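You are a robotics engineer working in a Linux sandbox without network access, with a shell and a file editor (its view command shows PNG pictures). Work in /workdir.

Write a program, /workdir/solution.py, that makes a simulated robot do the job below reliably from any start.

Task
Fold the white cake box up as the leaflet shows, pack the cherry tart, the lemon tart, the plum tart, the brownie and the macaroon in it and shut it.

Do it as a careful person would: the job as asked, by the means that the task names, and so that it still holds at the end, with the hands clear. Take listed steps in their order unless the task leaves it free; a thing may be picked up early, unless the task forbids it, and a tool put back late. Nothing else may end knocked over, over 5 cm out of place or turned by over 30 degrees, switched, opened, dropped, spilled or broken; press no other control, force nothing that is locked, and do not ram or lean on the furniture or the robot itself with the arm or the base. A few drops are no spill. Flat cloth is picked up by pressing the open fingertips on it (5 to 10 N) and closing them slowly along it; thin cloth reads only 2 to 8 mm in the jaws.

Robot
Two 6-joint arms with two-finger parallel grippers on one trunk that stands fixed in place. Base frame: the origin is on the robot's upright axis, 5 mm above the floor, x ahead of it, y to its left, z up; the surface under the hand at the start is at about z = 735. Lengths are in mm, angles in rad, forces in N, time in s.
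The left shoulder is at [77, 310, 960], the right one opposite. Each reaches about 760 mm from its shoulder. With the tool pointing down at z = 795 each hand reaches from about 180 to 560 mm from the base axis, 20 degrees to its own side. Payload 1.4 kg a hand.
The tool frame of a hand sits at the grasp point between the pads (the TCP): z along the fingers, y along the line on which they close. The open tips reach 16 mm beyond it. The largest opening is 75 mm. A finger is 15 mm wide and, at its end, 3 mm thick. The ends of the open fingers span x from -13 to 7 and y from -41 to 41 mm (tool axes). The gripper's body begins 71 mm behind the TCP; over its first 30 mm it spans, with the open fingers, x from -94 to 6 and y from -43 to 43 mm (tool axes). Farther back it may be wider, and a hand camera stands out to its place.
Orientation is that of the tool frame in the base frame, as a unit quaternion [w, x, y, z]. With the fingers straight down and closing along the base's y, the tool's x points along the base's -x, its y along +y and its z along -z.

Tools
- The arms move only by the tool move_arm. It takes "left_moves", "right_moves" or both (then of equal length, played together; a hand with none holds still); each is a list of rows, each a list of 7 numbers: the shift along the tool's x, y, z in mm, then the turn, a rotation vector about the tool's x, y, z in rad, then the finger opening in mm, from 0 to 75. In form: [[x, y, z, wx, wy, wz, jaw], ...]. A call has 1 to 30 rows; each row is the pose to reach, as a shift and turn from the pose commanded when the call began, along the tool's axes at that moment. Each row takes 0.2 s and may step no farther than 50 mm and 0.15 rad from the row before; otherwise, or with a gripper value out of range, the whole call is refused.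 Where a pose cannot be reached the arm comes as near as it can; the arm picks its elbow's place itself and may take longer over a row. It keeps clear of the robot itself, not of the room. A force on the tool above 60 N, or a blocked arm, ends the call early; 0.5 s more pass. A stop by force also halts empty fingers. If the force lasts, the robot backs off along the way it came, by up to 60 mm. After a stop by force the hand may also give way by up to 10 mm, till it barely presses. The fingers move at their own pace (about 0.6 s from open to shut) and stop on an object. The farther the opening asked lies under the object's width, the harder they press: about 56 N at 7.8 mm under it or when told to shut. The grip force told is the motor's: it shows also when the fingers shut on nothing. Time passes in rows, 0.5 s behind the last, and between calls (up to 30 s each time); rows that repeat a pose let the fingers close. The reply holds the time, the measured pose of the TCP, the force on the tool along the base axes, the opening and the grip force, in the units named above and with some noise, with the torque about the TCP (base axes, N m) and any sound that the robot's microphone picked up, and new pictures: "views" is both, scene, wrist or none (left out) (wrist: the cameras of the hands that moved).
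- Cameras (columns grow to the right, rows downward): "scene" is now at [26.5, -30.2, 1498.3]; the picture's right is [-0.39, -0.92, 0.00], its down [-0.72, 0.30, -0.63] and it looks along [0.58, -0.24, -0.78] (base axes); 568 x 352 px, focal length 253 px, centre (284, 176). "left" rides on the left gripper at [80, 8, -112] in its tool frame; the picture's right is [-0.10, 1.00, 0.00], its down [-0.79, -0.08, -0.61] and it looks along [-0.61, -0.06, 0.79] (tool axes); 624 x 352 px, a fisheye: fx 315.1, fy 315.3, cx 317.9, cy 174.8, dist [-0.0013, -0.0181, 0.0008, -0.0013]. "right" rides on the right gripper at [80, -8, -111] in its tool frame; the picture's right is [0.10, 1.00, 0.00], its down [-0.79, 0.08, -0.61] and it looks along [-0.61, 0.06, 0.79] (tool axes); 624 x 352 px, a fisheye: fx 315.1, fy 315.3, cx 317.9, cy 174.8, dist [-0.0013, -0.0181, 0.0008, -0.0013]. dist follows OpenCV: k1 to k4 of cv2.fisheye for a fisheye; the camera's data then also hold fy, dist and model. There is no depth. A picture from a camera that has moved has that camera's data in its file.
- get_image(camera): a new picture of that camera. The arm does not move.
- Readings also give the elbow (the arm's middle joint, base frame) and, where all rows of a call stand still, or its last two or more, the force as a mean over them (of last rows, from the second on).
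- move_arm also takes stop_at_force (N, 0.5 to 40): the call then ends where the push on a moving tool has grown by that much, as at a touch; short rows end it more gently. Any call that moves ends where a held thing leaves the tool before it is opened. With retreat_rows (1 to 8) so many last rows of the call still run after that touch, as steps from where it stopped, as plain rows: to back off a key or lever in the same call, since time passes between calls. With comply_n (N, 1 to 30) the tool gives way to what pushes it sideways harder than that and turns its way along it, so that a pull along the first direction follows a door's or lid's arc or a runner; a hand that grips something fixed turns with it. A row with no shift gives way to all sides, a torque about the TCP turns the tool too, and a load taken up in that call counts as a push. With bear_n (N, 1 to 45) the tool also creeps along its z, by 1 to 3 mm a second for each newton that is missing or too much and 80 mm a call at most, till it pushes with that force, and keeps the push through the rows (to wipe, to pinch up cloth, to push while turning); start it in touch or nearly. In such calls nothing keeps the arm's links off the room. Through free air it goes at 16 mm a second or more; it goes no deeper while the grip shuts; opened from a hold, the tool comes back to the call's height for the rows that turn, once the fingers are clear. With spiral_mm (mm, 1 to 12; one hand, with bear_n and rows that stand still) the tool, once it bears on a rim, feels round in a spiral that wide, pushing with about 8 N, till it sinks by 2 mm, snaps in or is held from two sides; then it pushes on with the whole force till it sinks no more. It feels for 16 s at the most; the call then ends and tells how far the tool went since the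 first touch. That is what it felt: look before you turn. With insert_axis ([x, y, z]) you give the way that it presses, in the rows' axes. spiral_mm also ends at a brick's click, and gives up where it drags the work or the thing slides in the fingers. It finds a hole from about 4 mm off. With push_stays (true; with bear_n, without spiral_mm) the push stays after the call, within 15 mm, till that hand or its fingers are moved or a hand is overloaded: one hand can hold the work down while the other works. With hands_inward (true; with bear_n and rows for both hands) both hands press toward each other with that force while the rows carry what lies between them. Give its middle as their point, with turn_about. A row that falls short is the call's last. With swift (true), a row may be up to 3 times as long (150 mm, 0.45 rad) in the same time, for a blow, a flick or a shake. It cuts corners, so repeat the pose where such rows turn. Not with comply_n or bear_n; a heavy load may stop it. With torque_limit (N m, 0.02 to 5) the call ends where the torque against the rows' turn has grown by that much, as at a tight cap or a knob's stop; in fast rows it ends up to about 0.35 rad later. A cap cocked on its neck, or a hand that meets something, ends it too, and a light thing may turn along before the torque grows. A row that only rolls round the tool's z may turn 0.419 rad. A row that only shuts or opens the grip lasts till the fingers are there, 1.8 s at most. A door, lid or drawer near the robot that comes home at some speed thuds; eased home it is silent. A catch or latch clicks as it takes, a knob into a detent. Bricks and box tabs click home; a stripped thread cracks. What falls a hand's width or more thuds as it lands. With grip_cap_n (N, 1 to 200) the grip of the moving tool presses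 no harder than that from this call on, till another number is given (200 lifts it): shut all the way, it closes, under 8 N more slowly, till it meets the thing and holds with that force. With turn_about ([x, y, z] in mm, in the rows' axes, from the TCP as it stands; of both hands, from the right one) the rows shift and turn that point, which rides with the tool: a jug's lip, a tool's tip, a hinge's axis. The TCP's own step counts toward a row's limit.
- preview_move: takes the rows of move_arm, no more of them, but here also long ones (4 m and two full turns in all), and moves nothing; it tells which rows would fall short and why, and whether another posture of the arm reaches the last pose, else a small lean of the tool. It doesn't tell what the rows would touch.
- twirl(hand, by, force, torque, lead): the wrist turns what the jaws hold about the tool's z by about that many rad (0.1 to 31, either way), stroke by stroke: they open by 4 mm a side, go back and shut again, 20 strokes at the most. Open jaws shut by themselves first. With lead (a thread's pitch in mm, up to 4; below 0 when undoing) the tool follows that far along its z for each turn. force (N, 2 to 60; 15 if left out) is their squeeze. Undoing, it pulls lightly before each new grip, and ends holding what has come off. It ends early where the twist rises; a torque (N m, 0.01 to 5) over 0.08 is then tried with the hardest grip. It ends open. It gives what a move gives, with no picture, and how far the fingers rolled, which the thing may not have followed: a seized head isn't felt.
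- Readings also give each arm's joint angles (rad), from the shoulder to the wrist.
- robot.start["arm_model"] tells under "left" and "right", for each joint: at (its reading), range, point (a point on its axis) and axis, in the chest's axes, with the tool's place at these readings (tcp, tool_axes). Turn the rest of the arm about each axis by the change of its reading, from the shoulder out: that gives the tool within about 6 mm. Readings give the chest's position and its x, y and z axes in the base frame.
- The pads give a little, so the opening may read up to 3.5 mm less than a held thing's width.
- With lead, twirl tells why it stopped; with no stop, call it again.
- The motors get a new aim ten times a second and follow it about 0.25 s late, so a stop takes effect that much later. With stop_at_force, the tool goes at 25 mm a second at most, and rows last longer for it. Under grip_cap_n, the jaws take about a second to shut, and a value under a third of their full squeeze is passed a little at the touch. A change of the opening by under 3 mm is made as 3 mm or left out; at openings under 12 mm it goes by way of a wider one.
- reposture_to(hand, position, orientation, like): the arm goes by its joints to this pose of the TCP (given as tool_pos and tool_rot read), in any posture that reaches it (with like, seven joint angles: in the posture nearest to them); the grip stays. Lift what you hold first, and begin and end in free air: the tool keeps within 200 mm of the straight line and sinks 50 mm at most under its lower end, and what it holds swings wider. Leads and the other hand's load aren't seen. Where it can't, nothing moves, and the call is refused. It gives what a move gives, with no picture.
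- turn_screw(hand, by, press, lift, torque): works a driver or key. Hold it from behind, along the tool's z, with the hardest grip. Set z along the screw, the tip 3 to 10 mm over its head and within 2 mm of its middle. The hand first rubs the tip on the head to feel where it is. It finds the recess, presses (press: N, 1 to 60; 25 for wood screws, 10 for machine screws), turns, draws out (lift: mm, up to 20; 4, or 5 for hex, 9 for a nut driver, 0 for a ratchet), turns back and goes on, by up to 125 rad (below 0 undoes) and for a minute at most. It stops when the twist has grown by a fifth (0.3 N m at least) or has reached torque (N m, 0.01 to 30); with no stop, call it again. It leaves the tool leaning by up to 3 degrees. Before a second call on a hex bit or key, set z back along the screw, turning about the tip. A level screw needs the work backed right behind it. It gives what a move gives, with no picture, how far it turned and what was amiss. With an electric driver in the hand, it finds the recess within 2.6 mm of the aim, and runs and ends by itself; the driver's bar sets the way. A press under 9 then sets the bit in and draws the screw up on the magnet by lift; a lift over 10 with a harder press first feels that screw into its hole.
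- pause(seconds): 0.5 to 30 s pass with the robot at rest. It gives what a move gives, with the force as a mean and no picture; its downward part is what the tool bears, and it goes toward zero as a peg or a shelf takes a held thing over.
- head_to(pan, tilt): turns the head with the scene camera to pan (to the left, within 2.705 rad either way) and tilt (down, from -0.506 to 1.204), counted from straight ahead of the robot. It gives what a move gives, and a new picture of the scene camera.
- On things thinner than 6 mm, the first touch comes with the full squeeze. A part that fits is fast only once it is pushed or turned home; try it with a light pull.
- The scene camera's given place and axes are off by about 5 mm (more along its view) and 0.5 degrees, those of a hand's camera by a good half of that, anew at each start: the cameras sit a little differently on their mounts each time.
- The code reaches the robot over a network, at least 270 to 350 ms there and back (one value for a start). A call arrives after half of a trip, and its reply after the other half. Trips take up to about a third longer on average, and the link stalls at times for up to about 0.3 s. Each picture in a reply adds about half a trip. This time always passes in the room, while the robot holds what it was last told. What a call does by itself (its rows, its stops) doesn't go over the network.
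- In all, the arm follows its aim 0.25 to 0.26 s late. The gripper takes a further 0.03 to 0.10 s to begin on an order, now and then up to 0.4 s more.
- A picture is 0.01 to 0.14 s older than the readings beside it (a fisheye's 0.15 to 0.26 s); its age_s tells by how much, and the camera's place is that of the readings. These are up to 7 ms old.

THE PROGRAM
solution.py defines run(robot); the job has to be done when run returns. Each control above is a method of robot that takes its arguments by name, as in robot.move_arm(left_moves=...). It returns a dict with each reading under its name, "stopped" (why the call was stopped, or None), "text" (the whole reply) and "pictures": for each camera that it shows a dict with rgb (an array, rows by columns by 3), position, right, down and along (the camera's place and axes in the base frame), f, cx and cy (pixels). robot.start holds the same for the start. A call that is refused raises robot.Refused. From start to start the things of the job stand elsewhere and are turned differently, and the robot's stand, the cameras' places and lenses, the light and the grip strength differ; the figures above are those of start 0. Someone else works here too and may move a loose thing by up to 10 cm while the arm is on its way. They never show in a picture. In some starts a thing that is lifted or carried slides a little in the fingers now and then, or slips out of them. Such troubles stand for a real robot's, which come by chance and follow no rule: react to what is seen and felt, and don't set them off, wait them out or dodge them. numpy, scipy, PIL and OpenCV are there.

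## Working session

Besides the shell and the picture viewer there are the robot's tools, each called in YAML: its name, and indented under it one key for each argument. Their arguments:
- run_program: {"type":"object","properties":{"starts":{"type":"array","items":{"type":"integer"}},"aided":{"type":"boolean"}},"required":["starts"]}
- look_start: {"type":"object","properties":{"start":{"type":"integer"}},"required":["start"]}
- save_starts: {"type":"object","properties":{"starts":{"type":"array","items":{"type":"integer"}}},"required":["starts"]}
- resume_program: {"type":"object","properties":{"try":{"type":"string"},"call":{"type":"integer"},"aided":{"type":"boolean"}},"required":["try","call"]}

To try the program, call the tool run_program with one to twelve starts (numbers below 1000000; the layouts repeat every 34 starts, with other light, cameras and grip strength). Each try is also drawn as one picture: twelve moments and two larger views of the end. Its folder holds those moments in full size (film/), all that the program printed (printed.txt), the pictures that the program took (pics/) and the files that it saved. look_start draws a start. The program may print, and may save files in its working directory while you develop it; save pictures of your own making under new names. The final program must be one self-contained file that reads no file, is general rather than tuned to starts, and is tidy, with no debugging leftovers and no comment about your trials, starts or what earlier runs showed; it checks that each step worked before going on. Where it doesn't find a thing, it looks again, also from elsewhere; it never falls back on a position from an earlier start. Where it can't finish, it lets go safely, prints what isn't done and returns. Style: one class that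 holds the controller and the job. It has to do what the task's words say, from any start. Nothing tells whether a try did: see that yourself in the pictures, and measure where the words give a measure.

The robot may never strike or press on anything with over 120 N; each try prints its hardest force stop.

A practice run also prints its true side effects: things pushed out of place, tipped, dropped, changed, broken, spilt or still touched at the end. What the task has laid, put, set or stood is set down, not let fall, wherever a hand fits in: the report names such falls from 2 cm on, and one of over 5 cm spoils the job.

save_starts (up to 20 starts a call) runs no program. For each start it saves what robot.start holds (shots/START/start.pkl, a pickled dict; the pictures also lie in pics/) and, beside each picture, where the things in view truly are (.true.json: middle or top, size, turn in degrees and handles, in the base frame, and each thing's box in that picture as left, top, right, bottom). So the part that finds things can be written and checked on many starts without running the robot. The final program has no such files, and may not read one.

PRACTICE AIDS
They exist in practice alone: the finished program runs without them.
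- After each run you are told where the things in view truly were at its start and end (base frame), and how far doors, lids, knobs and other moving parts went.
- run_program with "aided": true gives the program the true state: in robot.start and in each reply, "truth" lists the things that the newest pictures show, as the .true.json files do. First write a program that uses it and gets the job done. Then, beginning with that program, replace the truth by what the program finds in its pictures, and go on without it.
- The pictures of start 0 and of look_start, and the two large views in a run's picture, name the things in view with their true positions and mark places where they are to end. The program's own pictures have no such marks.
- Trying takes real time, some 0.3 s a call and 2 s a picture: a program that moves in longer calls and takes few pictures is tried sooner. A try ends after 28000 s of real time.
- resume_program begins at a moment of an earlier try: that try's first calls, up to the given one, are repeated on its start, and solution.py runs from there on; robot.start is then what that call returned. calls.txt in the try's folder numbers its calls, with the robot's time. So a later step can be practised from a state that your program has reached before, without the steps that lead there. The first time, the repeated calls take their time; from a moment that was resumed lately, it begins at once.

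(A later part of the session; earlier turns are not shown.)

```bash
cd /workdir/dev; cp p4_fold.py old/p4_164.py; python3 - <<'E'
from ed import sub
sub('p0_head.py',"""# How a hand presses on the card: where in the box frame, with what heading, and how far it leans to its camera's side.
Hold = namedtuple('Hold', 'hand u v heading pitch')""","""# How a hand presses on the card: where in the box frame, its heading, how far it leans to its camera's side, its opening.
Hold = namedtuple('Hold', 'hand u v heading pitch jaw', defaults=(75,))""")
sub('p0_head.py',"""# Angles and spreads of the creases that the locked""","""# For the flaps that can be bent by tipping the box, the wall by which to tip it.
ACROSS = {'sideR': 'sideL', 'sideL': 'sideR', 'wingR': 'sideL', 'wingL': 'sideR'}

# Angles and spreads of the creases that the locked""")
f='p4_fold.py'
sub(f,'''    @staticmethod
    def fingertip(''','''    def swung(self, name, angle):
        """The motion that swings a panel up about its crease."""
        return self.crease(name) @ pose(about([1, 0, 0], angle)) @ inverse(self.crease(name))

    @staticmethod
    def fingertip(''')
sub(f,'''        hinge, frame = self.crease('back'), self.crease(wing)

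        def at(angle, lift=0., jaw=0., height=11.):
            swung = hinge @ pose(about([1, 0, 0], max(0., angle - self.angle('back')))) @ inverse(hinge) @ frame
            return self.fingertip(swung, stance, (0, height), 0, jaw, (0, lift))
''','''        def at(angle, lift=0., jaw=0., height=11.):
            frame = self.swung('back', max(0., angle - self.angle('back'))) @ self.crease(wing)
            return self.fingertip(frame, stance, (0, height), 0, jaw, (0, lift))
''')
sub(f,'''    def flap_stance(self, name):''','''    def flap_stance(self, name, alongs=None):''')
sub(f,'''        alongs = {'side': (0, -25, 25, -50, 50), 'wing': (0, -25, 25), 'flap': (0, -25, 25)}.get(name[:4], (0,))
        if self.stubborn and name.startswith('side'):
            alongs = (111, -107) if name == 'sideR' else (-111, 107)
''','''        alongs = alongs or {'side': (0, -25, 25, -50, 50), 'wing': (0, -25, 25), 'flap': (0, -25, 25)}.get(name[:4], (0,))
''')
sub(f,'''"""Both open fingertips on the card, or at a height above it."""''','''"""Both fingertips on the card, or at a height above it."""''')
sub(f,'''(0, height), 0, 75, (0, -press))''','''(0, height), 0, hold.jaw, (0, -press))''')
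t=open(f).read()
a=t.index('    def fold_flap('); b=t.index('    # ------------------------------------------------------------------ holding the card down')
t=t[:a]+'''    def stroke_flap(self, name, stance, misses):
        """Prises a flap up or bends it on, lets it go and sees where it rests. Once the card has slid, strokes hold it back."""
        before = self.angle(name)
        if name != 'front' and before < FLAT + 9 * (misses > 0):
            reached, at = self.prise(name, stance, misses)
        else:
            reached, at = self.bend(name, stance, FOLDS[name.rstrip('RL')][0])
        drift = gap(self.tool(stance.hand), self.goal[stance.hand].pose)[:3] @ self.crease(name)[:3, 1]
        self.slippery |= drift > 20 and not misses
        reply = self.unbend(stance.hand, at, 90 if name == 'front' else 65)
        ears = [NAMES[index] for index in self.carried(name)[1:]] if abs(stance.along) > 90 else []
        self.loosen(**{name: (max(before, SET * (min(reached, 150) - FLEX)), 8)})
        self.see(reply, name, *ears, highest=self.angle(name) + 16)

    def coax(self, name):
        """Lifts a flap on whose edge the fingers slip: by tipping the box if a wall stands to take it by, else by an ear."""
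        def choice(plan, *arguments):
            return self.make_room([Step('lift a flap', [name], partial(plan, name, *arguments), None)])

        self.stubborn = True
        if self.angle(ACROSS[name]) > 70:
            return self.tip_box(name, choice(self.tip_stances))
        for misses in (1, 1, 2):
            if self.angle(name) < FLAT:
                stance = choice(self.flap_stance, (108, -104) if name == 'sideR' else (-108, 104))
                self.free_hand(stance.hand)
                self.stroke_flap(name, stance._replace(along=stance.along + 5 * stance.flip * (stance.pitch > 0)), misses)

    def fold_flap(self, name, stance):
        """Strokes a flap till it is seen to rest steeply enough."""
        _, wanted, enough = FOLDS[name.rstrip('RL')]
        misses, may_coax = 0, name in ACROSS and self.failures != 2
        for _ in range(18):
            before = self.angle(name)
            if before >= (enough if misses else wanted) or misses == len(PRISES):
                break
            if may_coax and before < FLAT + 9 * (misses > 0) and (misses > 1 or self.stubborn):
                self.coax(name)
                stance = self.make_room([Step('fold a flap', [name], partial(self.flap_stance, name), None)])
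            else:
                self.free_hand(stance.hand)
                self.stroke_flap(name, stance, misses)
            misses = (misses + 1) * (self.angle(name) < before + 2)
            if self.juts_out():
                break
        if self.angle(name) < enough:
            raise Trouble('a flap springs back too far')

'''+t[b:]
a=t.index('    # ------------------------------------------------------------------ the ears')
t=t[:a]+'''    # ------------------------------------------------------------------ bending a flat flap by tipping the box

    def tip_ways(self, name, stance, most):
        """A hand takes the wall across from a flap, tips the box about the flap's crease, sets it down and leaves."""
        def at(angle, jaw=0., height=18.):
            return self.fingertip(self.swung(name, -angle) @ self.crease(ACROSS[name]), stance, (1, height), 0, jaw, (0, min(angle, 4)))

        return ([at(0, 44, 70), at(0, 44), *[at(0)] * 8], [at(angle) for angle in np.linspace(0, most, 7)],
                [*[at(0, 44)] * 4, at(0, 44, 70)])

    def tip_stances(self, name):
        """A hold on the flap for the right hand; for the left one a stance and the angle by which it tips the box."""
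        points, chosen = self.obstacles(box=False), {}
        _, (u, v), (side, _), _ = PANELS[name]
        holds = [Hold('right', u + 8 * side, max(v, 50), 90 - side * turn, pitch, 0) for pitch in (25, 38, 12) for turn in (30, 60, 0)]

        def room(option):
            take, swing, _ = self.tip_ways(name, *option)
            least = self.room('left', [take[0], *swing[::3]], points)
            if least > 0:
                card = apply(self.swung(name, -option[1]), self.box_points())
                near = np.vstack([points, card[card[:, 2] > self.x[2] + 25]])
                own, chosen[option] = self.roomiest(holds, lambda hold: self.room(
                    'right', [self.holding(hold, 0, PRESS)], near, swing[-1]) if self.ease('right', self.holding(hold, 65)) > 0 else -1)
                least = min(least, own)
            return least + 12 * (least > 8)

        least, option = self.roomiest([(stance, most) for most in (45, 38, 32)
                                       for stance in self.stances(['left'], (0, -45 * side), (0, 15, 28))], room)
        return least, (chosen.get(option), option)

    def tip_box(self, name, choice):
        hold, option = choice
        for hand in HANDS:
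            self.calibrate(hand)
        self.park('left')
        self.hold_down(hold)
        self.hover('left', lambda: self.tip_ways(name, *option)[0][0])
        take, swing, leave = self.tip_ways(name, *option)
        self.move(left=take + swing, speed=60, grip=25, views='scene'); rep(self,'right',name,name,'lid','back',ACROSS[name])
        self.move(left=swing[::-1], speed=60, hold=2, grip=25)
        reply = self.move(left=leave, speed=80, hold=2, grip=200, views='both')
        self.park('left')
        at = partial(self.holding, hold)
        reply = self.move(right=[at(0, 4), at(3), at(70)], speed=80, hold=2, views='both')
        self.loosen(**{name: (SET * (option[1] - FLEX), 8)})
        self.see(reply, name, highest=50)

'''+t[a:]
open(f,'w').write(t)
E
grep -n "calibrate" p*_*.py; sed -n '/def calibrate/,/^$/p' p3_survey.py; cat fake.py | head -60
```

```text
p1_arm.py:21:        self.calibrated, self.adrift = set(), set()
p2_see.py:239:        starts, unknown = [self.x], set(HANDS) & set(reply['pictures']) - self.calibrated
p3_survey.py:2:    def calibrate(self, hand):
p3_survey.py:4:        if hand in self.calibrated:
p3_survey.py:19:        self.calibrated.add(hand)
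p3_survey.py:104:        self.calibrate('right')
p3_survey.py:109:            self.calibrate('left')
p4_fold.py:273:            self.calibrate(hand)
p4_fold.py:339:            self.calibrate(each)
p5_plan.py:76:            self.calibrate(hand)
p5_plan.py:108:        self.calibrate(hand)
p6_pack.py:226:            self.calibrate(hand)
p8_job.py:38:        for hand in sorted(self.calibrated or ['right'], reverse=self.failures % 2):
    def calibrate(self, hand):
        """Learns a hand's true pose from two looks at the box, before that hand first works."""
        if hand in self.calibrated:
            return
        found, brightest = False, self.robot.start['pictures'][hand]['rgb']
        spot = min(apply(self.box(), [[0, -110, 0], [0, 0, 0]]), key=lambda point: np.linalg.norm(point - PARKED[hand].pose[:3, 3]))
        looks = [(205, (0, 40, -40, 80, -80)), (260, (70, -70, 40, -40, 0)), (190, (-30, 30, 0)), (200, (30, 60, -60, 0))]
        for count, (distance, rolls) in enumerate(looks):
            if found and count > 1:
                break
            vantage = self.vantage(hand, spot, distance, rolls)
            self.park(OTHER[hand])
            reply = self.travel(hand, vantage, 75., hold=2, views='both')
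            brightest = np.maximum(brightest, reply['pictures'][hand]['rgb'])
            found = found or self.find_fingertips(hand, {**reply['pictures'][hand], 'rgb': brightest})
            self.see(reply)
            self.learn_white(self.views({hand: reply['pictures'][hand]})[0])
        self.calibrated.add(hand)

"""kinematic stand-in for the robot, to catch slips in the code before a real try"""
import sys,pickle,copy; sys.path.insert(0,'/workdir'); sys.path.insert(0,'/workdir/dev')
import numpy as np, json, os
import solution as S
import glob
def scene_reply(n):
    f=f'/workdir/shots/{n%34}/parked.pkl'
    if not os.path.exists(f):
        for g in sorted(glob.glob('/workdir/runs/0[5-9]*/log.pkl')+glob.glob('/workdir/runs/[1-9]*/log.pkl')):
            if int(g.split('start')[1].split('/')[0])%34==n%34:
                r=[r for k,r,e in pickle.load(open(g,'rb')) if k=='head_to']
                if r: pickle.dump(r[0],open(f,'wb')); break
    return pickle.load(open(f,'rb'))
class FDev(S.Dev):
    def calibrate(s,h): pass
class Fake:
    Dev=FDev
    def head_to(s,**k): return {**s.rep(),'pictures':scene_reply(s.n)['pictures']}
    get_image=head_to
    class Refused(Exception): pass
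    fake=True
    def __init__(s,n):
        s.n=n; n%=34; s.cap={}
        s.start=pickle.load(open(f'/workdir/shots/{n}/start.pkl','rb'))
        s.start['truth']=[t for c in('scene','left','right') for t in json.load(open(f'/workdir/shots/{n}/pics/000_{c}.true.json'))['things']]
        s.r={k:v for k,v in s.start.items() if k!='pictures'}; s.k=S.CakeBoxPacker(s); s.T={h:s.k.forward(h,s.k.aim[h])[0] for h in S.HANDS}; s.a=dict(s.k.aim); s.r['t']=0.
        if hasattr(S,'STATE'):
            import base64,zlib; st=pickle.loads(zlib.decompress(base64.b64decode(S.STATE))); s.r=dict(st['reading'],text='',stopped=None); s.T={h:s.k.forward(h,st['aim'][h])[0] for h in S.HANDS}; s.a=dict(st['aim'])
    def rep(s): return {**s.r,'pictures':{}}
    def move_arm(s,views=None,**kw):
        for h in S.HANDS:
            rows=kw.get(h+'_moves')
            if not rows: continue
            s.cap[h]=kw.get('grip_cap_n',s.cap.get(h))
            assert len(rows)<=30; prev=np.eye(4); n=len(rows)
            for r in rows:
                M=S.pose(S.rotation(r[3:6]),r[:3]); g=S.gap(prev,M); prev=M
                assert np.linalg.norm(g[:3])<=50 and np.linalg.norm(g[3:])<=.15,g
                assert 0<=r[6]<=75
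                S.SPAN+=[[-.06],[.06]]; q=s.k.solve(h,s.T[h]@M); S.SPAN-=[[-.06],[.06]]
                assert q is not None; s.a[h]=np.clip(s.a[h],q-S.JOINT_LAG,q+S.JOINT_LAG)
            s.T[h]=s.T[h]@M; s.r[h+'_joint angles']=np.insert(s.a[h],2,0).tolist(); s.r[h+'_tool_pos']=s.k.forward(h,s.a[h])[0][:3,3].tolist(); s.r[h+'_gripper_width']=max(r[6],40*(s.cap[h]==2.5)); s.r[h+'_grasp_force']=2*(r[6]<41)
        s.r['t']+=n*.2+.9
        return s.rep()
    def __getattr__(s,n): return lambda **k: s.rep()
if __name__=='__main__':
    os.chdir('/tmp')
    for a in sys.argv[1:]:
        f=Fake(int(a)); s=S.run(f); print('== start',a); print('\n'.join(l for l in s.lines if not any(w in l for w in os.environ.get('HIDE','  bend').split(','))))
```

```bash
cd /workdir/dev; python3 - <<'E'
from ed import sub
f='p4_fold.py'
sub(f,'''                self.free_hand(stance.hand)
                self.stroke_flap(name, stance._replace''','''                self.call_up(stance.hand)
                self.stroke_flap(name, stance._replace''')
sub(f,'''partial(self.flap_stance, name), None)])
            else:
                self.free_hand(stance.hand)
''','''partial(self.flap_stance, name), None)])
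                self.call_up(stance.hand)
            else:
''')
sub(f,'''self.failures != 2
''','''self.failures != 2
        self.call_up(stance.hand)
''')
sub('p3_survey.py','''        self.calibrated.add(hand)
''','''        self.calibrated.add(hand)

    def call_up(self, hand):
        """Gets a hand ready to work alone."""
        self.calibrate(hand)
        self.park(OTHER[hand])
''')
t=open('p5_plan.py').read()
t=t.replace('''            self.calibrate(hand)
            self.park(OTHER[hand])
''','''            self.call_up(hand)
''').replace('''        self.calibrate(hand)
        self.park(OTHER[hand])
''','''        self.call_up(hand)
''')
open('p5_plan.py','w').write(t)
E
sed -n 222,230p p6_pack.py
cat > e_stub.py <<'E'
def exp(s):
    s.stubborn=True; s.work()
E
./mk.sh dev/e_stub.py; W=300 ./fk.sh 50 105 108 121; grep -E 'LIFT A|FOLD A' /tmp/fk_{50,105,108,121}.txt | cut -c1-130
```

```text
            if looks > 1 and off < 6 * looks:
                self.move(**{hand: [above]}, speed=80)
                self.close_on(hand, kind, at(0))
                return choice
            self.calibrate(hand)
            self.park(OTHER[hand])
            reply = self.move(**{hand: [above] if off < 45 else self.route(hand, above.pose, above.jaw)}, hold=2, views='wrist')
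            self.find_near(hand, reply, kind, np.r_[self.loose[kind][:2], seen[2], self.loose[kind][3]])
        raise Trouble(f'the {kind} keeps moving')
== 50:  4 DRAG [501.4 -21.4 182. ] -> [484. 48.3 182. ]; 26 SLIDE [484. 48.3 182. ] -> [460. 0. 161.]; 31 SLIDE [460. 0. 161.] -> [445. -50. 185.]; 43 SLIDE [445. -50. 185.] -> [445. 0. 193.]; 64 SLIDE [445. 0. 193.] -> [460. -50. 169.]; 85 SLIDE [460. -50. 169.] -> [490. -25. 201.];150 SLIDE [490. -25. 20
== 105:  23 SLIDE [ 355.2 -300.5 202.2] -> [ 385. -200. 201.]; 65 SLIDE [ 385. -200. 201.] -> [ 400. -225. 185.];113 SLIDE [ 400. -225. 185.] -> [ 400. -275. 145.];147 SLIDE [ 401. -273.4 148.6] -> [ 385. -150. 209.];168 SLIDE [ 385. -150. 209.] -> [ 400. -150. 185.];211 SLIDE [ 400. -150. 185.] -> [ 385. -
== 108:  4 DRAG [ 466.6 -127.6 190. ] -> [ 441.6 -127.6 190. ]; 26 SLIDE [ 441.6 -127.6 190. ] -> [ 415. -175. 193.]; 31 SLIDE [ 415. -175. 193.] -> [ 430. -100. 185.];135 SLIDE [ 430. -100. 185.] -> [430. -75. 185.];195 SLIDE [430. -75. 185.] -> [ 430. -100. 209.];212 SLIDE [ 430. -100. 209.] -> [430. -75.
== 121:  23 SLIDE [ 480.9 -250.1 157.9] -> [ 415. -175. 201.];101 SLIDE [ 415. -175. 201.] -> [ 490. -250. 169.];134 SLIDE [ 490. -250. 169.] -> [ 415. -100. 185.];192 SLIDE [ 415. -100. 185.] -> [ 445. -150. 201.];209 SLIDE [ 445. -150. 201.] -> [ 415. -100. 185.];293 END t 1043 cpu 60;
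/tmp/fk_50.txt:  5 LIFT A FLAP l-1/108/22 room 16 cpu 0
/tmp/fk_50.txt: 20 FOLD A FLAP l-1/50/22 room 17 cpu 0
/tmp/fk_50.txt: 35 LIFT A FLAP ((right -104 50 90 25 0) (l-1/45/28 32)) room 32 cpu 4
/tmp/fk_50.txt: 47 FOLD A FLAP l+1/-50/22 room 18 cpu 0
/tmp/fk_50.txt:159 LIFT A FLAP ((right 100 209 60 38 0) (l+1/-45/28 45)) room 34 cpu 1
/tmp/fk_50.txt:172 FOLD A FLAP r+1/25/22 room 9 cpu 10
/tmp/fk_50.txt:187 LIFT A FLAP ((right -100 209 90 25 0) (l-1/45/28 32)) room 36 cpu 1
/tmp/fk_50.txt:199 FOLD A FLAP r+1/0/0 room 28 cpu 1
/tmp/fk_105.txt:  2 LIFT A FLAP r+1/104/0 room 49 cpu 0
/tmp/fk_105.txt: 17 FOLD A FLAP r+1/0/0 room 50 cpu 0
/tmp/fk_105.txt: 27 LIFT A FLAP ((right 104 50 60 38 0) (l+1/-45/28 45)) room 36 cpu 3
/tmp/fk_105.txt: 39 FOLD A FLAP r-1/-25/0 room 21 cpu 0
/tmp/fk_105.txt:151 LIFT A FLAP ((right 100 209 30 38 0) (l+1/-45/15 45)) room 32 cpu 0
/tmp/fk_105.txt:160 FOLD A FLAP r-1/25/0 room 32 cpu 0
/tmp/fk_105.txt:173 LIFT A FLAP ((right -100 209 90 25 0) (l-1/45/28 32)) room 27 cpu 2
/tmp/fk_105.txt:181 FOLD A FLAP r+1/0/0 room 44 cpu 0
/tmp/fk_108.txt:  4 LIFT A FLAP r+1/-104/0 room 33 cpu 0
/tmp/fk_108.txt: 19 FOLD A FLAP r-1/0/0 room 32 cpu 0
/tmp/fk_108.txt: 35 LIFT A FLAP ((right -104 50 90 25 0) (l-1/45/28 32)) room 24 cpu 1
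/tmp/fk_108.txt: 43 FOLD A FLAP r-1/50/22 room 10 cpu 0
/tmp/fk_108.txt:139 LIFT A FLAP ((right 100 209 60 38 0) (l+1/-45/28 45)) room 24 cpu 1
/tmp/fk_108.txt:149 FOLD A FLAP r+1/0/0 room 33 cpu 0
/tmp/fk_108.txt:156 LIFT A FLAP ((right -100 209 90 25 0) (l-1/45/28 32)) room 39 cpu 1
/tmp/fk_108.txt:164 FOLD A FLAP r+1/0/0 room 25 cpu 0
/tmp/fk_121.txt:  2 LIFT A FLAP r+1/-104/0 room 31 cpu 0
/tmp/fk_121.txt: 17 FOLD A FLAP r+1/-25/0 room 30 cpu 0
/tmp/fk_121.txt: 27 LIFT A FLAP ((right -104 50 90 25 0) (l-1/45/28 32)) room 38 cpu 7
/tmp/fk_121.txt: 36 FOLD A FLAP r+1/0/0 room 37 cpu 0
/tmp/fk_121.txt:138 LIFT A FLAP ((right 100 209 60 38 0) (l+1/-45/28 45)) room 26 cpu 1
/tmp/fk_121.txt:148 FOLD A FLAP r+1/0/0 room 21 cpu 0
/tmp/fk_121.txt:155 LIFT A FLAP ((right -100 209 90 25 0) (l-1/45/28 32)) room 39 cpu 1
/tmp/fk_121.txt:163 FOLD A FLAP r+1/0/0 room 40 cpu 0
```

run_program:
  starts: [50,105,108,122]
  aided: true

```text
start 50: the program ran to its end; ended at 2449 s after 584 calls; force stops 0; side effects: none; picture: runs/164_start50/film.png
truly, at the start (base frame, mm): white cake box middle [495.0, -22.0, 750.0], turned -178.0 degrees; cherry tart middle [531.0, 290.0, 771.0], turned -25.0 degrees; white cake box inside top [495.0, -24.0, 751.0], turned -178.0 degrees; lemon tart middle [459.0, 325.0, 771.0], turned 12.0 degrees; plum tart middle [388.0, 360.0, 771.0], turned 49.0 degrees; brownie middle [532.0, 373.0, 772.0], turned -17.0 degrees; macaroon middle [451.0, 412.0, 773.0], turned -25.0 degrees; white cake box right side middle [378.0, -26.0, 750.0], turned to 0.0 degrees (shut 90.0, open 0.0); white cake box right front ear middle [374.0, 83.0, 750.0], turned to 0.0 degrees (shut 90.0, open 0.0); white cake box right back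 ear middle [382.0, -133.0, 750.0], turned to 0.0 degrees (shut 90.0, open 0.0); white cake box front wall middle [491.0, 85.0, 750.0], turned to -0.0 degrees (shut 90.0, open 0.0); white cake box wall top middle [490.0, 109.0, 750.0], turned to -0.0 degrees (shut 90.0, open 0.0); white cake box inner wall middle [489.0, 132.0, 750.0], turned to 0.0 degrees (shut 90.0, open 0.0); cooling board middle [475.0, 359.0, 754.0], turned 65.0 degrees; white cake box back wall middle [499.0, -129.0, 750.0], turned to -0.0 degrees (shut 90.0, open 0.0); white cake box right lid wing middle [395.0, -238.0, 750.0], turned to 0.0 degrees (shut 90.0, open 0.0)
truly, at the end (base frame, mm): white cake box middle [444.0, -63.0, 750.0], turned -172.0 degrees; white cake box inside top [444.0, -64.0, 751.0], turned -172.0 degrees; cooling board middle [475.0, 359.0, 754.0], turned 65.0 degrees; white cake box right back ear middle [383.0, -155.0, 771.0], turned to 89.3 degrees (shut 90.0, open 0.0); white cake box back wall middle [456.0, -149.0, 771.0], turned to 87.1 degrees (shut 90.0, open 0.0)
truly, parts that move: white cake box right side turns from 90 (shut) to 0 (open) degrees: 0 at the start, 0 to 144.6 on the way, 89.6 at the end; white cake box right front ear turns from 90 (shut) to 0 (open) degrees: 0 at the start, -23.9 to 147.7 on the way, 89.5 at the end; white cake box right back ear turns from 90 (shut) to 0 (open) degrees: 0 at the start, -24.1 to 172 on the way, 89.3 at the end; white cake box front wall turns from 90 (shut) to 0 (open) degrees: -0 at the start, -0.1 to 89.8 on the way, 89.3 at the end; white cake box wall top turns from 90 (shut) to 0 (open) degrees: -0 at the start, -0 to 120 on the way, 91.5 at the end; white cake box inner wall turns from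 90 (shut) to 0 (open) degrees: 0 at the start, -1.4 to 109.3 on the way, 87.6 at the end; white cake box back wall turns from 90 (shut) to 0 (open) degrees: -0 at the start, -2.7 to 90.7 on the way, 87.1 at the end; white cake box right lid wing turns from 90 (shut) to 0 (open) degrees: 0 at the start, 0 to 165.7 on the way, 88.9 at the end
The box is folded, packed and shut.

start 105: the program ran to its end; ended at 191 s after 52 calls; force stops 0; side effects: none; picture: runs/164_start105/film.png
truly, at the start (base frame, mm): white cake box middle [359.0, -301.0, 733.0], turned -158.0 degrees; cherry tart middle [356.0, 164.0, 754.0], turned 152.0 degrees; white cake box inside top [360.0, -302.0, 734.0], turned -158.0 degrees; lemon tart middle [426.0, 126.0, 754.0], turned -171.0 degrees; plum tart middle [496.0, 88.0, 754.0], turned -134.0 degrees; brownie middle [352.0, 82.0, 755.0], turned 160.0 degrees; macaroon middle [431.0, 39.0, 756.0], turned 152.0 degrees; white cake box wall top middle [310.0, -179.0, 733.0], turned to 0.0 degrees (shut 90.0, open 0.0); white cake box inner wall middle [301.0, -158.0, 733.0], turned to 0.0 degrees (shut 90.0, open 0.0); white cake box front wall middle [319.0, -202.0, 733.0], turned to -0.1 degrees (shut 90.0, open 0.0); white cake box right front ear middle [210.0, -244.0, 733.0], turned to -0.0 degrees (shut 90.0, open 0.0); white cake box right side middle [251.0, -345.0, 733.0], turned to -0.0 degrees (shut 90.0, open 0.0); white cake box left front ear middle [426.0, -156.0, 733.0], turned to -0.0 degrees (shut 90.0, open 0.0); white cake box left side middle [468.0, -257.0, 733.0], turned to -0.0 degrees (shut 90.0, open 0.0); white cake box back wall middle [400.0, -400.0, 733.0], turned to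 -0.0 degrees (shut 90.0, open 0.0); white cake box right back ear middle [291.0, -444.0, 733.0], turned to 0.0 degrees (shut 90.0, open 0.0)
truly, at the end (base frame, mm): white cake box middle [152.0, -346.0, 733.0], turned -150.0 degrees; cherry tart middle [356.0, 164.0, 754.0], turned 152.0 degrees; lemon tart middle [426.0, 126.0, 754.0], turned -171.0 degrees; plum tart middle [496.0, 88.0, 754.0], turned -134.0 degrees; brownie middle [352.0, 82.0, 755.0], turned 160.0 degrees; macaroon middle [431.0, 39.0, 756.0], turned 152.0 degrees; white cake box left back ear middle [291.0, -389.0, 753.0], turned to 2.2 degrees (shut 90.0, open 0.0); white cake box lid middle [255.0, -528.0, 733.0], turned to 0.0 degrees (shut 90.0, open 0.0); white cake box back wall middle [205.0, -439.0, 733.0], turned to -0.0 degrees (shut 90.0, open 0.0); white cake box left lid wing middle [350.0, -477.0, 733.0], turned to 0.1 degrees (shut 90.0, open 0.0); white cake box right lid wing middle [163.0, -583.0, 733.0], turned to 0.0 degrees (shut 90.0, open 0.0); white cake box lid flap middle [303.0, -613.0, 733.0], turned to 0.1 degrees (shut 90.0, open 0.0); white cake box left side middle [239.0, -296.0, 753.0], turned to 78.7 degrees (shut 90.0, open 0.0); white cake box right back ear middle [103.0, -496.0, 733.0], turned to 0.8 degrees (shut 90.0, open 0.0); white cake box right side middle [50.0, -404.0, 733.0], turned to 0.0 degrees (shut 90.0, open 0.0); white cake box left front ear middle [186.0, -201.0, 753.0], turned to -1.2 degrees (shut 90.0, open 0.0)
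truly, parts that move: white cake box wall top turns from 90 (shut) to 0 (open) degrees: 0 at the start, 0 to 0 on the way, -0 at the end; white cake box inner wall turns from 90 (shut) to 0 (open) degrees: 0 at the start, 0 to 0 on the way, -0 at the end; white cake box front wall turns from 90 (shut) to 0 (open) degrees: -0.1 at the start, -0.1 to 0.2 on the way, 0.1 at the end; white cake box right front ear turns from 90 (shut) to 0 (open) degrees: -0 at the start, -0 to -0 on the way, -0 at the end; white cake box right side turns from 90 (shut) to 0 (open) degrees: -0 at the start, -0 to -0 on the way, 0 at the end; white cake box left front ear turns from 90 (shut) to 0 (open) degrees: -0 at the start, -2.7 to -0 on the way, -1.2 at the end; white cake box left side turns from 90 (shut) to 0 (open) degrees: -0 at the start, -0 to 135 on the way, 78.7 at the end; white cake box back wall turns from 90 (shut) to 0 (open) degrees: -0 at the start, -0 to 2.9 on the way, -0 at the end
Not done: fold one side up, fold the other side up, fold the right back ear in, fold the left back ear in, fold the right front ear in, fold the left front ear in, crease the top of the front wall, fold the front wall up, roll the inner wall over and lock its tabs, fold the right wing in, fold the left wing in, fold the flap in, fold the back wall up, bring the box to where it can be shut, pack the cherry tart, pack the lemon tart, pack the plum tart, pack the brownie, pack the macaroon, shut the lid.

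start 108: the program ran to its end; ended at 2098 s after 493 calls; force stops 0; side effects: none; picture: runs/164_start108/film.png
truly, at the start (base frame, mm): white cake box middle [469.0, -120.0, 745.0], turned -170.0 degrees; cherry tart middle [451.0, 229.0, 767.0], turned -153.0 degrees; white cake box inside top [469.0, -121.0, 747.0], turned -170.0 degrees; lemon tart middle [523.0, 265.0, 767.0], turned -116.0 degrees; plum tart middle [595.0, 300.0, 767.0], turned -79.0 degrees; brownie middle [516.0, 178.0, 768.0], turned -145.0 degrees; macaroon middle [597.0, 218.0, 768.0], turned -153.0 degrees; white cake box right front ear middle [335.0, -33.0, 745.0], turned to 0.0 degrees (shut 90.0, open 0.0); white cake box right side middle [354.0, -140.0, 745.0], turned to 0.0 degrees (shut 90.0, open 0.0); white cake box wall top middle [446.0, 9.0, 745.0], turned to -0.0 degrees (shut 90.0, open 0.0); white cake box front wall middle [450.0, -14.0, 745.0], turned to -0.0 degrees (shut 90.0, open 0.0); white cake box inner wall middle [442.0, 32.0, 745.0], turned to 0.0 degrees (shut 90.0, open 0.0); white cake box right back ear middle [373.0, -245.0, 745.0], turned to 0.0 degrees (shut 90.0, open 0.0); white cake box back wall middle [488.0, -225.0, 745.0], turned to -0.0 degrees (shut 90.0, open 0.0); white cake box left front ear middle [565.0, 8.0, 745.0], turned to 0.0 degrees (shut 90.0, open 0.0); white cake box left side middle [584.0, -99.0, 745.0], turned to 0.0 degrees (shut 90.0, open 0.0)
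truly, at the end (base frame, mm): white cake box middle [423.0, -105.0, 745.0], turned -176.0 degrees; white cake box inside top [424.0, -106.0, 747.0], turned -176.0 degrees; white cake box right back ear middle [356.0, -193.0, 766.0], turned to 89.3 degrees (shut 90.0, open 0.0); white cake box back wall middle [429.0, -192.0, 766.0], turned to 87.1 degrees (shut 90.0, open 0.0); white cake box right lid wing middle [332.0, -116.0, 767.0], turned to 89.0 degrees (shut 90.0, open 0.0); white cake box right side middle [327.0, -111.0, 766.0], turned to 89.9 degrees (shut 90.0, open 0.0); cooling board middle [540.0, 232.0, 750.0], turned -63.0 degrees
truly, parts that move: white cake box right front ear turns from 90 (shut) to 0 (open) degrees: 0 at the start, -8.3 to 147.1 on the way, 89.5 at the end; white cake box right side turns from 90 (shut) to 0 (open) degrees: 0 at the start, 0 to 138.3 on the way, 89.9 at the end; white cake box wall top turns from 90 (shut) to 0 (open) degrees: -0 at the start, -0 to 120.5 on the way, 91.5 at the end; white cake box front wall turns from 90 (shut) to 0 (open) degrees: -0 at the start, -0.1 to 89.8 on the way, 89.3 at the end; white cake box inner wall turns from 90 (shut) to 0 (open) degrees: 0 at the start, -1.3 to 109.4 on the way, 87.5 at the end; white cake box right back ear turns from 90 (shut) to 0 (open) degrees: 0 at the start, -9.2 to 172 on the way, 89.3 at the end; white cake box back wall turns from 90 (shut) to 0 (open) degrees: -0 at the start, -2 to 90.7 on the way, 87.1 at the end; white cake box left front ear turns from 90 (shut) to 0 (open) degrees: 0 at the start, -12.4 to 145.7 on the way, 89.5 at the end
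The box is folded, packed and shut.

start 122: the program ran to its end; ended at 1153 s after 250 calls; force stops 0; side effects: none; picture: runs/164_start122/film.png
truly, at the start (base frame, mm): white cake box middle [417.0, -49.0, 747.0], turned -174.0 degrees; cherry tart middle [408.0, 350.0, 768.0], turned 107.0 degrees; white cake box inside top [418.0, -50.0, 749.0], turned -174.0 degrees; lemon tart middle [430.0, 273.0, 768.0], turned 144.0 degrees; plum tart middle [453.0, 196.0, 768.0], turned -179.0 degrees; brownie middle [346.0, 294.0, 770.0], turned 115.0 degrees; macaroon middle [372.0, 208.0, 770.0], turned 107.0 degrees; white cake box right side middle [301.0, -61.0, 747.0], turned to 0.0 degrees (shut 90.0, open 0.0); white cake box right front ear middle [290.0, 47.0, 747.0], turned to 0.0 degrees (shut 90.0, open 0.0); white cake box right back ear middle [312.0, -167.0, 747.0], turned to 0.0 degrees (shut 90.0, open 0.0); white cake box front wall middle [406.0, 58.0, 747.0], turned to -0.0 degrees (shut 90.0, open 0.0); white cake box wall top middle [404.0, 82.0, 747.0], turned to -0.0 degrees (shut 90.0, open 0.0); white cake box inner wall middle [401.0, 105.0, 747.0], turned to 0.0 degrees (shut 90.0, open 0.0); white cake box back wall middle [429.0, -155.0, 747.0], turned to -0.0 degrees (shut 90.0, open 0.0); cooling board middle [395.0, 262.0, 752.0], turned -163.0 degrees; white cake box right lid wing middle [332.0, -271.0, 747.0], turned to 0.0 degrees (shut 90.0, open 0.0)
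truly, at the end (base frame, mm): white cake box middle [409.0, -131.0, 747.0], turned -175.0 degrees; cherry tart middle [408.0, 350.0, 768.0], turned 107.0 degrees; white cake box inside top [409.0, -133.0, 749.0], turned -175.0 degrees; lemon tart middle [430.0, 273.0, 768.0], turned 144.0 degrees; plum tart middle [453.0, 196.0, 768.0], turned -179.0 degrees; brownie middle [346.0, 294.0, 770.0], turned 115.0 degrees; macaroon middle [372.0, 208.0, 770.0], turned 107.0 degrees; white cake box right lid wing middle [320.0, -352.0, 747.0], turned to 0.4 degrees (shut 90.0, open 0.0); white cake box lid flap middle [436.0, -437.0, 747.0], turned to 0.0 degrees (shut 90.0, open 0.0); white cake box lid middle [427.0, -339.0, 747.0], turned to 0.0 degrees (shut 90.0, open 0.0); white cake box right back ear middle [340.0, -222.0, 771.0], turned to 87.0 degrees (shut 90.0, open 0.0); cooling board middle [395.0, 262.0, 752.0], turned -163.0 degrees; white cake box back wall middle [418.0, -238.0, 747.0], turned to -0.0 degrees (shut 90.0, open 0.0); white cake box left lid wing middle [534.0, -333.0, 749.0], turned to 7.2 degrees (shut 90.0, open 0.0); white cake box right side middle [309.0, -140.0, 768.0], turned to 81.5 degrees (shut 90.0, open 0.0); white cake box left back ear middle [491.0, -208.0, 770.0], turned to 88.6 degrees (shut 90.0, open 0.0)
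truly, parts that move: white cake box right side turns from 90 (shut) to 0 (open) degrees: 0 at the start, 0 to 138.6 on the way, 81.5 at the end; white cake box right front ear turns from 90 (shut) to 0 (open) degrees: 0 at the start, -9 to 147.9 on the way, 80.2 at the end; white cake box right back ear turns from 90 (shut) to 0 (open) degrees: 0 at the start, -9.9 to 166.2 on the way, 87 at the end; white cake box front wall turns from 90 (shut) to 0 (open) degrees: -0 at the start, -0.1 to 86.1 on the way, 46.1 at the end; white cake box wall top turns from 90 (shut) to 0 (open) degrees: -0 at the start, -0 to 16.1 on the way, 5.6 at the end; white cake box inner wall turns from 90 (shut) to 0 (open) degrees: 0 at the start, -0.4 to 130.2 on the way, 74.4 at the end; white cake box back wall turns from 90 (shut) to 0 (open) degrees: -0 at the start, -4.9 to 3.1 on the way, -0 at the end; white cake box right lid wing turns from 90 (shut) to 0 (open) degrees: 0 at the start, 0 to 0.4 on the way, 0.4 at the end
Not done: roll the inner wall over and lock its tabs, fold the right wing in, fold the left wing in, fold the flap in, fold the back wall up, bring the box to where it can be shut, pack the cherry tart, pack the lemon tart, pack the plum tart, pack the brownie, pack the macaroon, shut the lid.
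```

```bash
cd /workdir/dev; W=130 N=10 ./sm.sh 164; W=150 ./nt.sh 164_105
```

```text
== 164_start105: slides 0
 39 !! right hand out of reach, approached as far as the arm can: row 26 (row 26: the arm would meet the robot's body; short by 4.
 39 FAIL a move ended early (out of reach) ['<lambda>:2208', 'fold_flap:1262', 'stroke_flap:1226', 'bend:2323', 'bend:1210', 'move
 46 FAIL the box is not seen as it should be ['look_again:2238']
 49 FAIL the box is not seen as it should be ['look_again:2238']
 52 FAIL the box is not seen as it should be ['look_again:2238']
 52 END t 191 cpu 22
Not done: fold one side up, fold the other side up, fold the right back ear in, fold the left back e
== 164_start108: slides 9
190 !! heard: click, click squeeze_home
292 FAIL a flap springs back too far ['fold_flap:1267']
335 FAIL a flap springs back too far ['fold_flap:1267']
493 END t 2097 cpu 202
The box is folded, packed and shut.
== 164_start122: slides 2
 92 FAIL a flap springs back too far ['<lambda>:2208', 'fold_flap:1267']
197 FAIL the inner wall jams on the ears ['double_wall:1546', 'roll_down:1477']
216 FAIL the inner wall jams on the ears ['double_wall:1546', 'roll_down:1477']
226 FAIL a fingertip has no room to draw a thing nearer ['make_room:2333', 'make_room:1794', 'drag:2337', 'drag:1755', 'draw_box:1
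246 FAIL the inner wall jams on the ears ['double_wall:1546', 'roll_down:1477']
250 END t 1153 cpu 145
Not done: roll the inner wall over and lock its tabs, fold the right wing in, fold the left wing in,
== 164_start50: slides 21
 62 FAIL the arms do not reach ['<lambda>:2208', 'fold_flap:1258', 'coax:1241', 'choice:1237', 'make_room:2333', 'make_room:1799']
203 FAIL the left arm cannot reach a pose ['double_wall:1546', 'roll_down:1470', 'move:463', 'aims:442']
224 !! heard: click, click squeeze_home
311 FAIL a flap springs back too far ['fold_flap:1267']
322 FAIL the right arm cannot reach a pose ['fold_flap:1262', 'stroke_flap:1226', 'bend:2323', 'bend:1210', 'move:463', 'aims:442'
325 FAIL the arms do not reach ['make_room:2333', 'make_room:1799']
380 FAIL a flap springs back too far ['fold_flap:1267']
423 FAIL a flap springs back too far ['fold_flap:1267']
492 FAIL the cherry tart slipped out of the jaws ['pack:2049']
584 END t 2449 cpu 238
The box is folded, packed and shut.
 3 tips right True [0.8 -0.7 -0.6]
 3 see 0.98 moved [-6.7 2. -0.2] 
 7 tips left True [-0. -1.4 -2.6]
 8 FOLD ONE SIDE UP (sideL r+1/0/0) room 47 cpu 0
 9 LIFT A FLAP r+1/104/0 room 49 cpu 0
 17 level -2.3 P30 10,9,10,10,9,-10
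 19 bend sideL plan 58 lift 44 5.7
 19 drift 13
 20 see 0.97 sideL=1 fearL=-0 bearL=10 moved [-17.7 -2.3 -1.2] 
 20 LIFT A FLAP r+1/104/0 room 49 cpu 0
 25 level -3.7 P30 9,9,11,4
 27 bend sideL plan 59 lift 43 4.6
 28 see 0.86 sideL=19 fearL=-0 bearL=8 moved [-11.8 -5. 1.5] 
 28 FOLD A FLAP r+1/0/0 room 38 cpu 0
 30 bend sideL plan 76 jaw 36 w 43 g 4.6
 31 see 0.73 sideL=35 moved [-22.9 -6.2 -1.2] ERR sideL 35/25
 32 see 0.75 ERR sideL 33/25
 34 bend sideL plan 163 jaw 12 w 12 g 4.6
 35 see 0.70 sideL=72 moved [-13.9 -6.2 0. ] 
 37 bend sideL plan 163 jaw 13 w 12 g 3.3
 38 see 0.68 sideL=79 moved [-13.3 -7. 0.4] 
 39 !! right hand out of reach, approached as far as the arm can: row 26 (row 26: the arm would meet the robot's body; short by 4.0 mm and 0.0 rad) be
 39 FAIL a move ended early (out of reach) ['<lambda>:2208', 'fold_flap:1262', 'stroke_flap:1226', 'bend:2323', 'bend:1210', 'move:488']
 46 FAIL the box is not seen as it should be ['look_again:2238']
 49 FAIL the box is not seen as it should be ['look_again:2238']
 52 FAIL the box is not seen as it should be ['look_again:2238']
 52 END t 191 cpu 22
```

```bash
cd /workdir/dev; for n in 50 108 122; do echo == $n; ./nt.sh 164_$n | grep -E 'LIFT A|(side|wing|top|flap)[RL]?=|FAIL|drift' | sed -E 's/ moved.*//; s/ see 0\.[0-9]+//; s/ room.*//; s/LIFT A FLAP/LIFT/; s/\[.*//' | tr '\n' ';' | cut -c1-1800; echo; done
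```

```text
== 50
 14 LIFT l-1/108/22; 25 drift -16; 26 sideR=4 fearR=4 bearR=3; 29 LIFT r+1/-104/22; 39 drift -21; 40 sideR=13 fearR=5 bearR=13 ; 46 drift -13; 47 sideR=32; 49 drift -14; 50 sideR=76; 52 drift -13; 53 sideR=85 ERR fearR 4/-7 ERR bearR 13/-3; 62 FAIL the arms do not reach ; 65 sideR=66 sideL=2 ERR sideR 66/83 ERR bearR 12/-3; 66 sideR=82 sideL=-1 ERR fearR 4/-7 ERR bearR 12/-3; 74 LIFT ((right -104 50 90 38 0) (l-1/45/28 32)); 82 sideL=7 ERR bearR 12/-4; 83 LIFT ((right -104 50 90 38 0) (l-1/45/28 32)); 92 sideL=10;101 sideL=21;103 sideL=34;106 sideL=75;109 sideL=81 ERR fearR 4/-7 ERR bearR 11/-4;112 sideL=82;118 sideR=83 bearR=91 ERR fearR 4/-7;131 sideL=84 bearL=90 ERR fearR 4/-7;139 sideR=83 fearR=81 ;147 sideL=84 fearL=80 ;160 top=6;168 top=11;170 top=17 ;172 top=21;174 top=29 ;176 top=40 ;179 top=67 ;201 top=67 ;203 FAIL the left arm cannot reach a pose ;213 top=69 ERR fearR 93/88 ERR fearL 93/88;245 LIFT ((right 100 209 60 38 0) (l+1/-45/28 45));254 wingR=7 ;254 LIFT ((right 100 209 60 38 0) (l+1/-45/28 45));263 wingR=7 ;263 LIFT ((right 100 209 60 38 0) (l+1/-45/28 45));272 wingR=7 ;272 LIFT ((right 100 209 60 38 0) (l+1/-45/28 45));281 wingR=8 ;281 LIFT ((right 100 209 60 38 0) (l+1/-45/28 45));290 wingR=8 ;298 LIFT ((right 100 209 60 38 0) (l+1/-45/28 45));307 wingR=8 ;311 FAIL a flap springs back too far ;314 wingR=8 ;315 wingR=8 ;318 drift -22;319 wingR=28;322 wingR=81;322 FAIL the right arm cannot reach a pose ;324 wingR=68 ERR wingR 68/86;325 wingR=66 ERR wingR 66/86;325 FAIL the arms do not reach ;327 wingR=68 ERR wingR 68/86;328 wingR=87 ;336 wingR=97 ;340 LIFT ((right -100 209 90 25 0) (l-1/45/28 32));348 wingL=1 ;348 LIFT ((right -100 209 90 25 0) (l-1/45/28 32));356 wingL=1 ;356 LIFT ((right -100 209 90 25 0) (l-1/45/28 32));364 wingL=2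 ;364 LIFT ((right

== 108
 16 LIFT r+1/-104/0; 24 drift -13; 25 sideR=5 fearR=-0 bearR=4 ; 25 LIFT r+1/-104/0; 34 drift -12; 35 sideR=14 fearR=4 bearR=8 ; 39 drift -17; 40 sideR=26 ; 42 sideR=46 ; 44 drift -12; 45 sideR=76 ERR bearR 9/2; 47 drift -14; 48 sideR=80 ERR bearR 9/0; 50 drift -13; 51 sideR=81 ERR bearR 8/-1; 60 LIFT ((right -104 50 90 25 0) (l-1/45/28 32)); 68 sideL=6 ERR bearR 7/-1; 68 LIFT ((right -104 50 90 25 0) (l-1/45/28 32)); 76 sideL=10; 81 sideL=24; 83 sideL=43 ; 86 sideL=78 ; 89 sideL=82 ; 92 sideL=84 ; 99 sideR=81 bearR=90 ;107 sideL=83 bearL=89 ;115 sideR=81 fearR=82 ;123 sideL=84 fearL=79 ;137 top=1 ;145 top=1 ;153 top=8 ;155 top=14 ;157 top=18 ;159 top=21 ;161 top=24 ;163 top=31 ;165 top=42 ;168 top=66 ;183 top=64 ;202 LIFT ((right 100 209 60 38 0) (l+1/-45/28 45));212 wingR=7 ;212 LIFT ((right 100 209 90 12 0) (l+1/-45/28 45));222 wingR=9 ;224 drift -15;225 wingR=34 ;228 wingR=91 ;228 LIFT ((right -100 209 90 25 0) (l-1/45/28 32));236 wingL=5 ;236 LIFT ((right -100 209 90 25 0) (l-1/45/28 32));244 wingL=4 ;244 LIFT ((right -100 209 90 25 0) (l-1/45/28 32));252 wingL=6 ;252 LIFT ((right -100 209 90 25 0) (l-1/45/28 32));260 wingL=4 ;260 LIFT ((right -100 209 90 25 0) (l-1/45/28 32));268 wingL=4 ;268 LIFT ((right -100 209 90 25 0) (l-1/45/28 32));276 wingL=4 ;276 LIFT ((right -100 209 90 25 0) (l-1/45/28 32));284 wingL=5 ;284 LIFT ((right -100 209 90 25 0) (l-1/45/28 32));292 wingL=5 ;292 FAIL a flap springs back too far ;294 wingL=6 ;295 wingL=6 ERR top 80/91;295 LIFT ((right -100 209 90 38 0) (l-1/45/28 32));303 wingL=4 ;303 LIFT ((right -100 209 90 38 0) (l-1/45/28 32));311 wingL=3 ;311 LIFT ((right -100 209 90 38 0) (l-1/45/28 32));319 wingL=4 ;319 LIFT ((right -100 209 90 38 0) (l-1/45/28 32));327 wingL=4 ;327 LIFT ((right -100 209 90 38 0)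 (l-1/45/28 32));335 wingL=

== 122
 8 LIFT r+1/-104/0; 16 drift -15; 17 sideR=6 fearR=-0 bearR=5 ; 17 LIFT r+1/-104/0; 24 drift -13; 25 sideR=11 fearR=-0 bearR=9 ; 28 drift -15; 29 sideR=27 ; 31 sideR=50 ; 33 drift -13; 34 sideR=73 ; 36 drift -13; 37 sideR=80 ERR bearR 9/-1; 39 drift -13; 40 sideR=81 ERR bearR 8/-1; 40 LIFT ((right -104 50 90 38 0) (l-1/0/28 32)); 48 sideL=8 ERR bearR 7/-1; 48 LIFT ((right -104 50 90 38 0) (l-1/0/28 32)); 56 sideL=9; 56 LIFT ((right -104 50 90 38 0) (l-1/0/28 32)); 65 sideL=9; 65 LIFT ((right -104 50 90 38 0) (l-1/0/28 32)); 74 sideL=9; 74 LIFT ((right -104 50 90 38 0) (l-1/0/28 32)); 83 sideL=11; 83 LIFT ((right -104 50 90 38 0) (l-1/0/28 32)); 92 sideL=8; 92 FAIL a flap springs back too far ; 94 sideR=65 sideL=10 ERR wingL 0/7; 95 sideR=81 sideL=11 ; 99 sideL=26;101 sideL=47 ERR wingL 0/7;104 sideL=79 ERR wingL 0/7;107 sideL=83 ERR wingL 0/7;110 sideL=85 ERR wingL 0/7;118 sideR=81 bearR=89 ERR sideL 81/71;127 sideL=84 bearL=89 ERR wingL 0/7;135 sideR=80 fearR=82 ;143 sideL=84 fearL=82 ;159 top=2 ;167 top=1 ;174 top=11 ;176 top=19 ;178 top=34 ;181 top=71 ;188 top=79;197 FAIL the inner wall jams on the ears ;207 top=70;216 FAIL the inner wall jams on the ears ;226 FAIL a fingertip has no;237 top=69;246 FAIL the inner wall jams on the ears ;
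```

```bash
cd /workdir/dev; W=190 ./nt.sh 164_122 181 198; W=190 ./nt.sh 164_108 202 236 | grep -v see; cat ov.py | head -30; cat e_part.py
```

```text
181 see 0.79 top=71 
181 FOLD THE FRONT WALL UP r+1/0/0 room 49 cpu 0
182 bend front plan 42 jaw 42 w 48 g 6.3
183 see 0.81 front=13 
184 bend front plan 66 jaw 45 w 51 g 5.0
185 see 0.78 front=26 
185 ROLL THE INNER WALL OVER AND LOCK ITS TABS (r+1/-50/12 l+1/45/0) room 9 cpu 1
187 bend front plan 84 jaw 51 w 51 g 0.0
188 see 0.68 top=79 moved [0.7 -4.4 0.1] ERR front 80/86
189 [[-43, 41], [1, -2]] -44 F [2. 5. 20.] w 58.5 g 0.2 [86, 8, 94, 88, 89, 78, 81] [414.0, -124.0, 747.0] 0 tab -47.9/43.3
190 [[-44, 42], [1, -1]] -44 F [1. 6. 20.] w 59.9 g 0.1 [47, 10, 102, 79, 81, 79, 81] [415.0, -129.0, 747.0] 0 tab -79.0/52.0
191 [[-34, 5], [6, -9]] -19 F [2. 6. 32.] w 39.6 g 31.0 [49, 9, 106, 84, 83, 81, 81] [411.0, -136.0, 747.0] 0 tab -77.1/50.0
192 [[-51, 42], [-6, -1]] -44 F [-1. 6. 19.] w 59.6 g 0.1 [46, 10, 106, 80, 81, 82, 82] [411.0, -135.0, 747.0] 0 tab -79.8/50.1
193 [[-42, 6], [-3, -9]] -21 F [-0. 5. 31.] w 40.3 g 34.1 [52, 8, 111, 90, 91, 85, 84] [409.0, -139.0, 747.0] 0 tab -74.1/46.9
194 [[-56, 43], [-11, -1]] -44 F [2. 4. 19.] w 59.9 g 0.0 [47, 8, 111, 83, 83, 85, 85] [409.0, -139.0, 747.0] 0 tab -78.0/47.3
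195 [[-47, 7], [-7, -9]] -22 F [-3. 8. 31.] w 40.0 g 35.3 [51, 8, 116, 92, 91, 90, 90] [406.0, -143.0, 748.0] 0 tab -74.6/43.0
196 [[-55, 43], [-11, -1]] -45 F [2. 2. 18.] w 59.6 g 0.1 [49, 9, 116, 88, 87, 90, 90] [408.0, -141.0, 747.0] 0 tab -75.9/43.2
197 FAIL the inner wall jams on the ears ['double_wall:1546', 'roll_down:1477']
202 LIFT A FLAP ((right 100 209 60 38 0) (l+1/-45/28 45)) room 20 cpu 2
208 [[16, 3], [18, 3]] -20 F [1. 0. 27.] w 0.0 g 45.1 [43, 1, -2, 91] [394.0, -86.0, 814.0] 44 
212 FOLD A FLAP r+1/0/0 room 30 cpu 0
212 SLIDE [432.5 -79.9 183.6] -> [430. -75. 185.]
212 LIFT A FLAP ((right 100 209 90 12 0) (l+1/-45/28 45)) room 1 cpu 2
218 [[16, 3], [18, 3]] 1 F [-1. 1. 28.] w 0.0 g 45.1 [45, 1, -2, 89] [394.0, -87.0, 815.0] 46 
222 FOLD A FLAP r+1/0/0 room 30 cpu 0
224 bend wingR plan 82 jaw 33 w 35 g 4.1
224 drift -15
227 bend wingR plan 165 jaw 11 w 11 g 0.0
228 FOLD THE LEFT WING IN r+1/0/0 room 25 cpu 0
228 LIFT A FLAP ((right -100 209 90 25 0) (l-1/45/28 32)) room 30 cpu 1
232 [[0, 2], [3, 2]] -1 F [-0. -2. 25.] w 0.0 g 44.6 [31, 4, -1, 89] [444.0, -84.0, 802.0] 31 
236 FOLD A FLAP r+1/0/0 room 24 cpu 0
236 LIFT A FLAP ((right -100 209 90 25 0) (l-1/45/28 32)) room 30 cpu 1
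"""ov.py cols scale run:cam:call ... : pictures with the filter's overlay (state after the call's look); cam in capitals: no overlay"""
import sys; sys.path.insert(0,'/workdir/dev')
from logs import *
import solution as S
class R: pass
def at(L,n,after=True):
    rb=R(); rb.start=L[0][1]; st=S.__dict__.pop('STATE',None); s=S.Dev(rb); by={e['n']:(r,e) for _,r,e in L if e}
    s.__dict__.update(copy.deepcopy(by[n+1][1]['pre'])); s.goal={h:S.Way(*g) for h,g in s.goal.items()}; r,e=by[n]
    if not after: s.x,s.P,_,s.mount=copy.deepcopy(e['see'])
    s.log=[('',r,{})]
    return s,r,e
if __name__=='__main__':
    ims=[];lab=[];C={}; k=float(sys.argv[2])
    for a in sys.argv[3:]:
        run,c,ns=a.split(':'); run=runs(run.replace('_','_start'))[0]; L=C.setdefault(run,None) or load(run); C[run]=L
        for n in map(int,ns.split(',')):
            s,r,e=at(L,n)
            for cc,p in r['pictures'].items():
                if cc[0] in c.lower():
                    im=s.overlay(cc,p) if cc[0] in c else cv2.resize(p['rgb'],None,fx=2,fy=2,interpolation=cv2.INTER_CUBIC)
                    if cc=='scene':
                        u,v=(2*S.project(p,S.apply(S.inverse(s.camera(cc,p)),S.apply(s.box(),[0,30,0])))).astype(int); u=np.clip(u,240,896); v=np.clip(v,135,569); im=im[v-135:v+135,u-240:u+240]
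                    ims.append(cv2.resize(im,(int(624*k),int(352*k)),interpolation=cv2.INTER_AREA)); lab.append(f'{run[9:]} {cc[0]}{n}')
    sheet(ims,int(sys.argv[1]),'/tmp/a.png',1,lab)
def exp(s):
    steps=CakeBoxPacker.steps(s); names=[t.what for t in steps]
    a=[i for i,n in enumerate(names) if FROM in n][0]; b=[i for i,n in enumerate(names) if TO in n][0]
    for i in range(a,b+1):
        try: steps[i].do(s.make_room(steps[i:]))
        except Trouble as t: s.failed(steps[i],t); break
```

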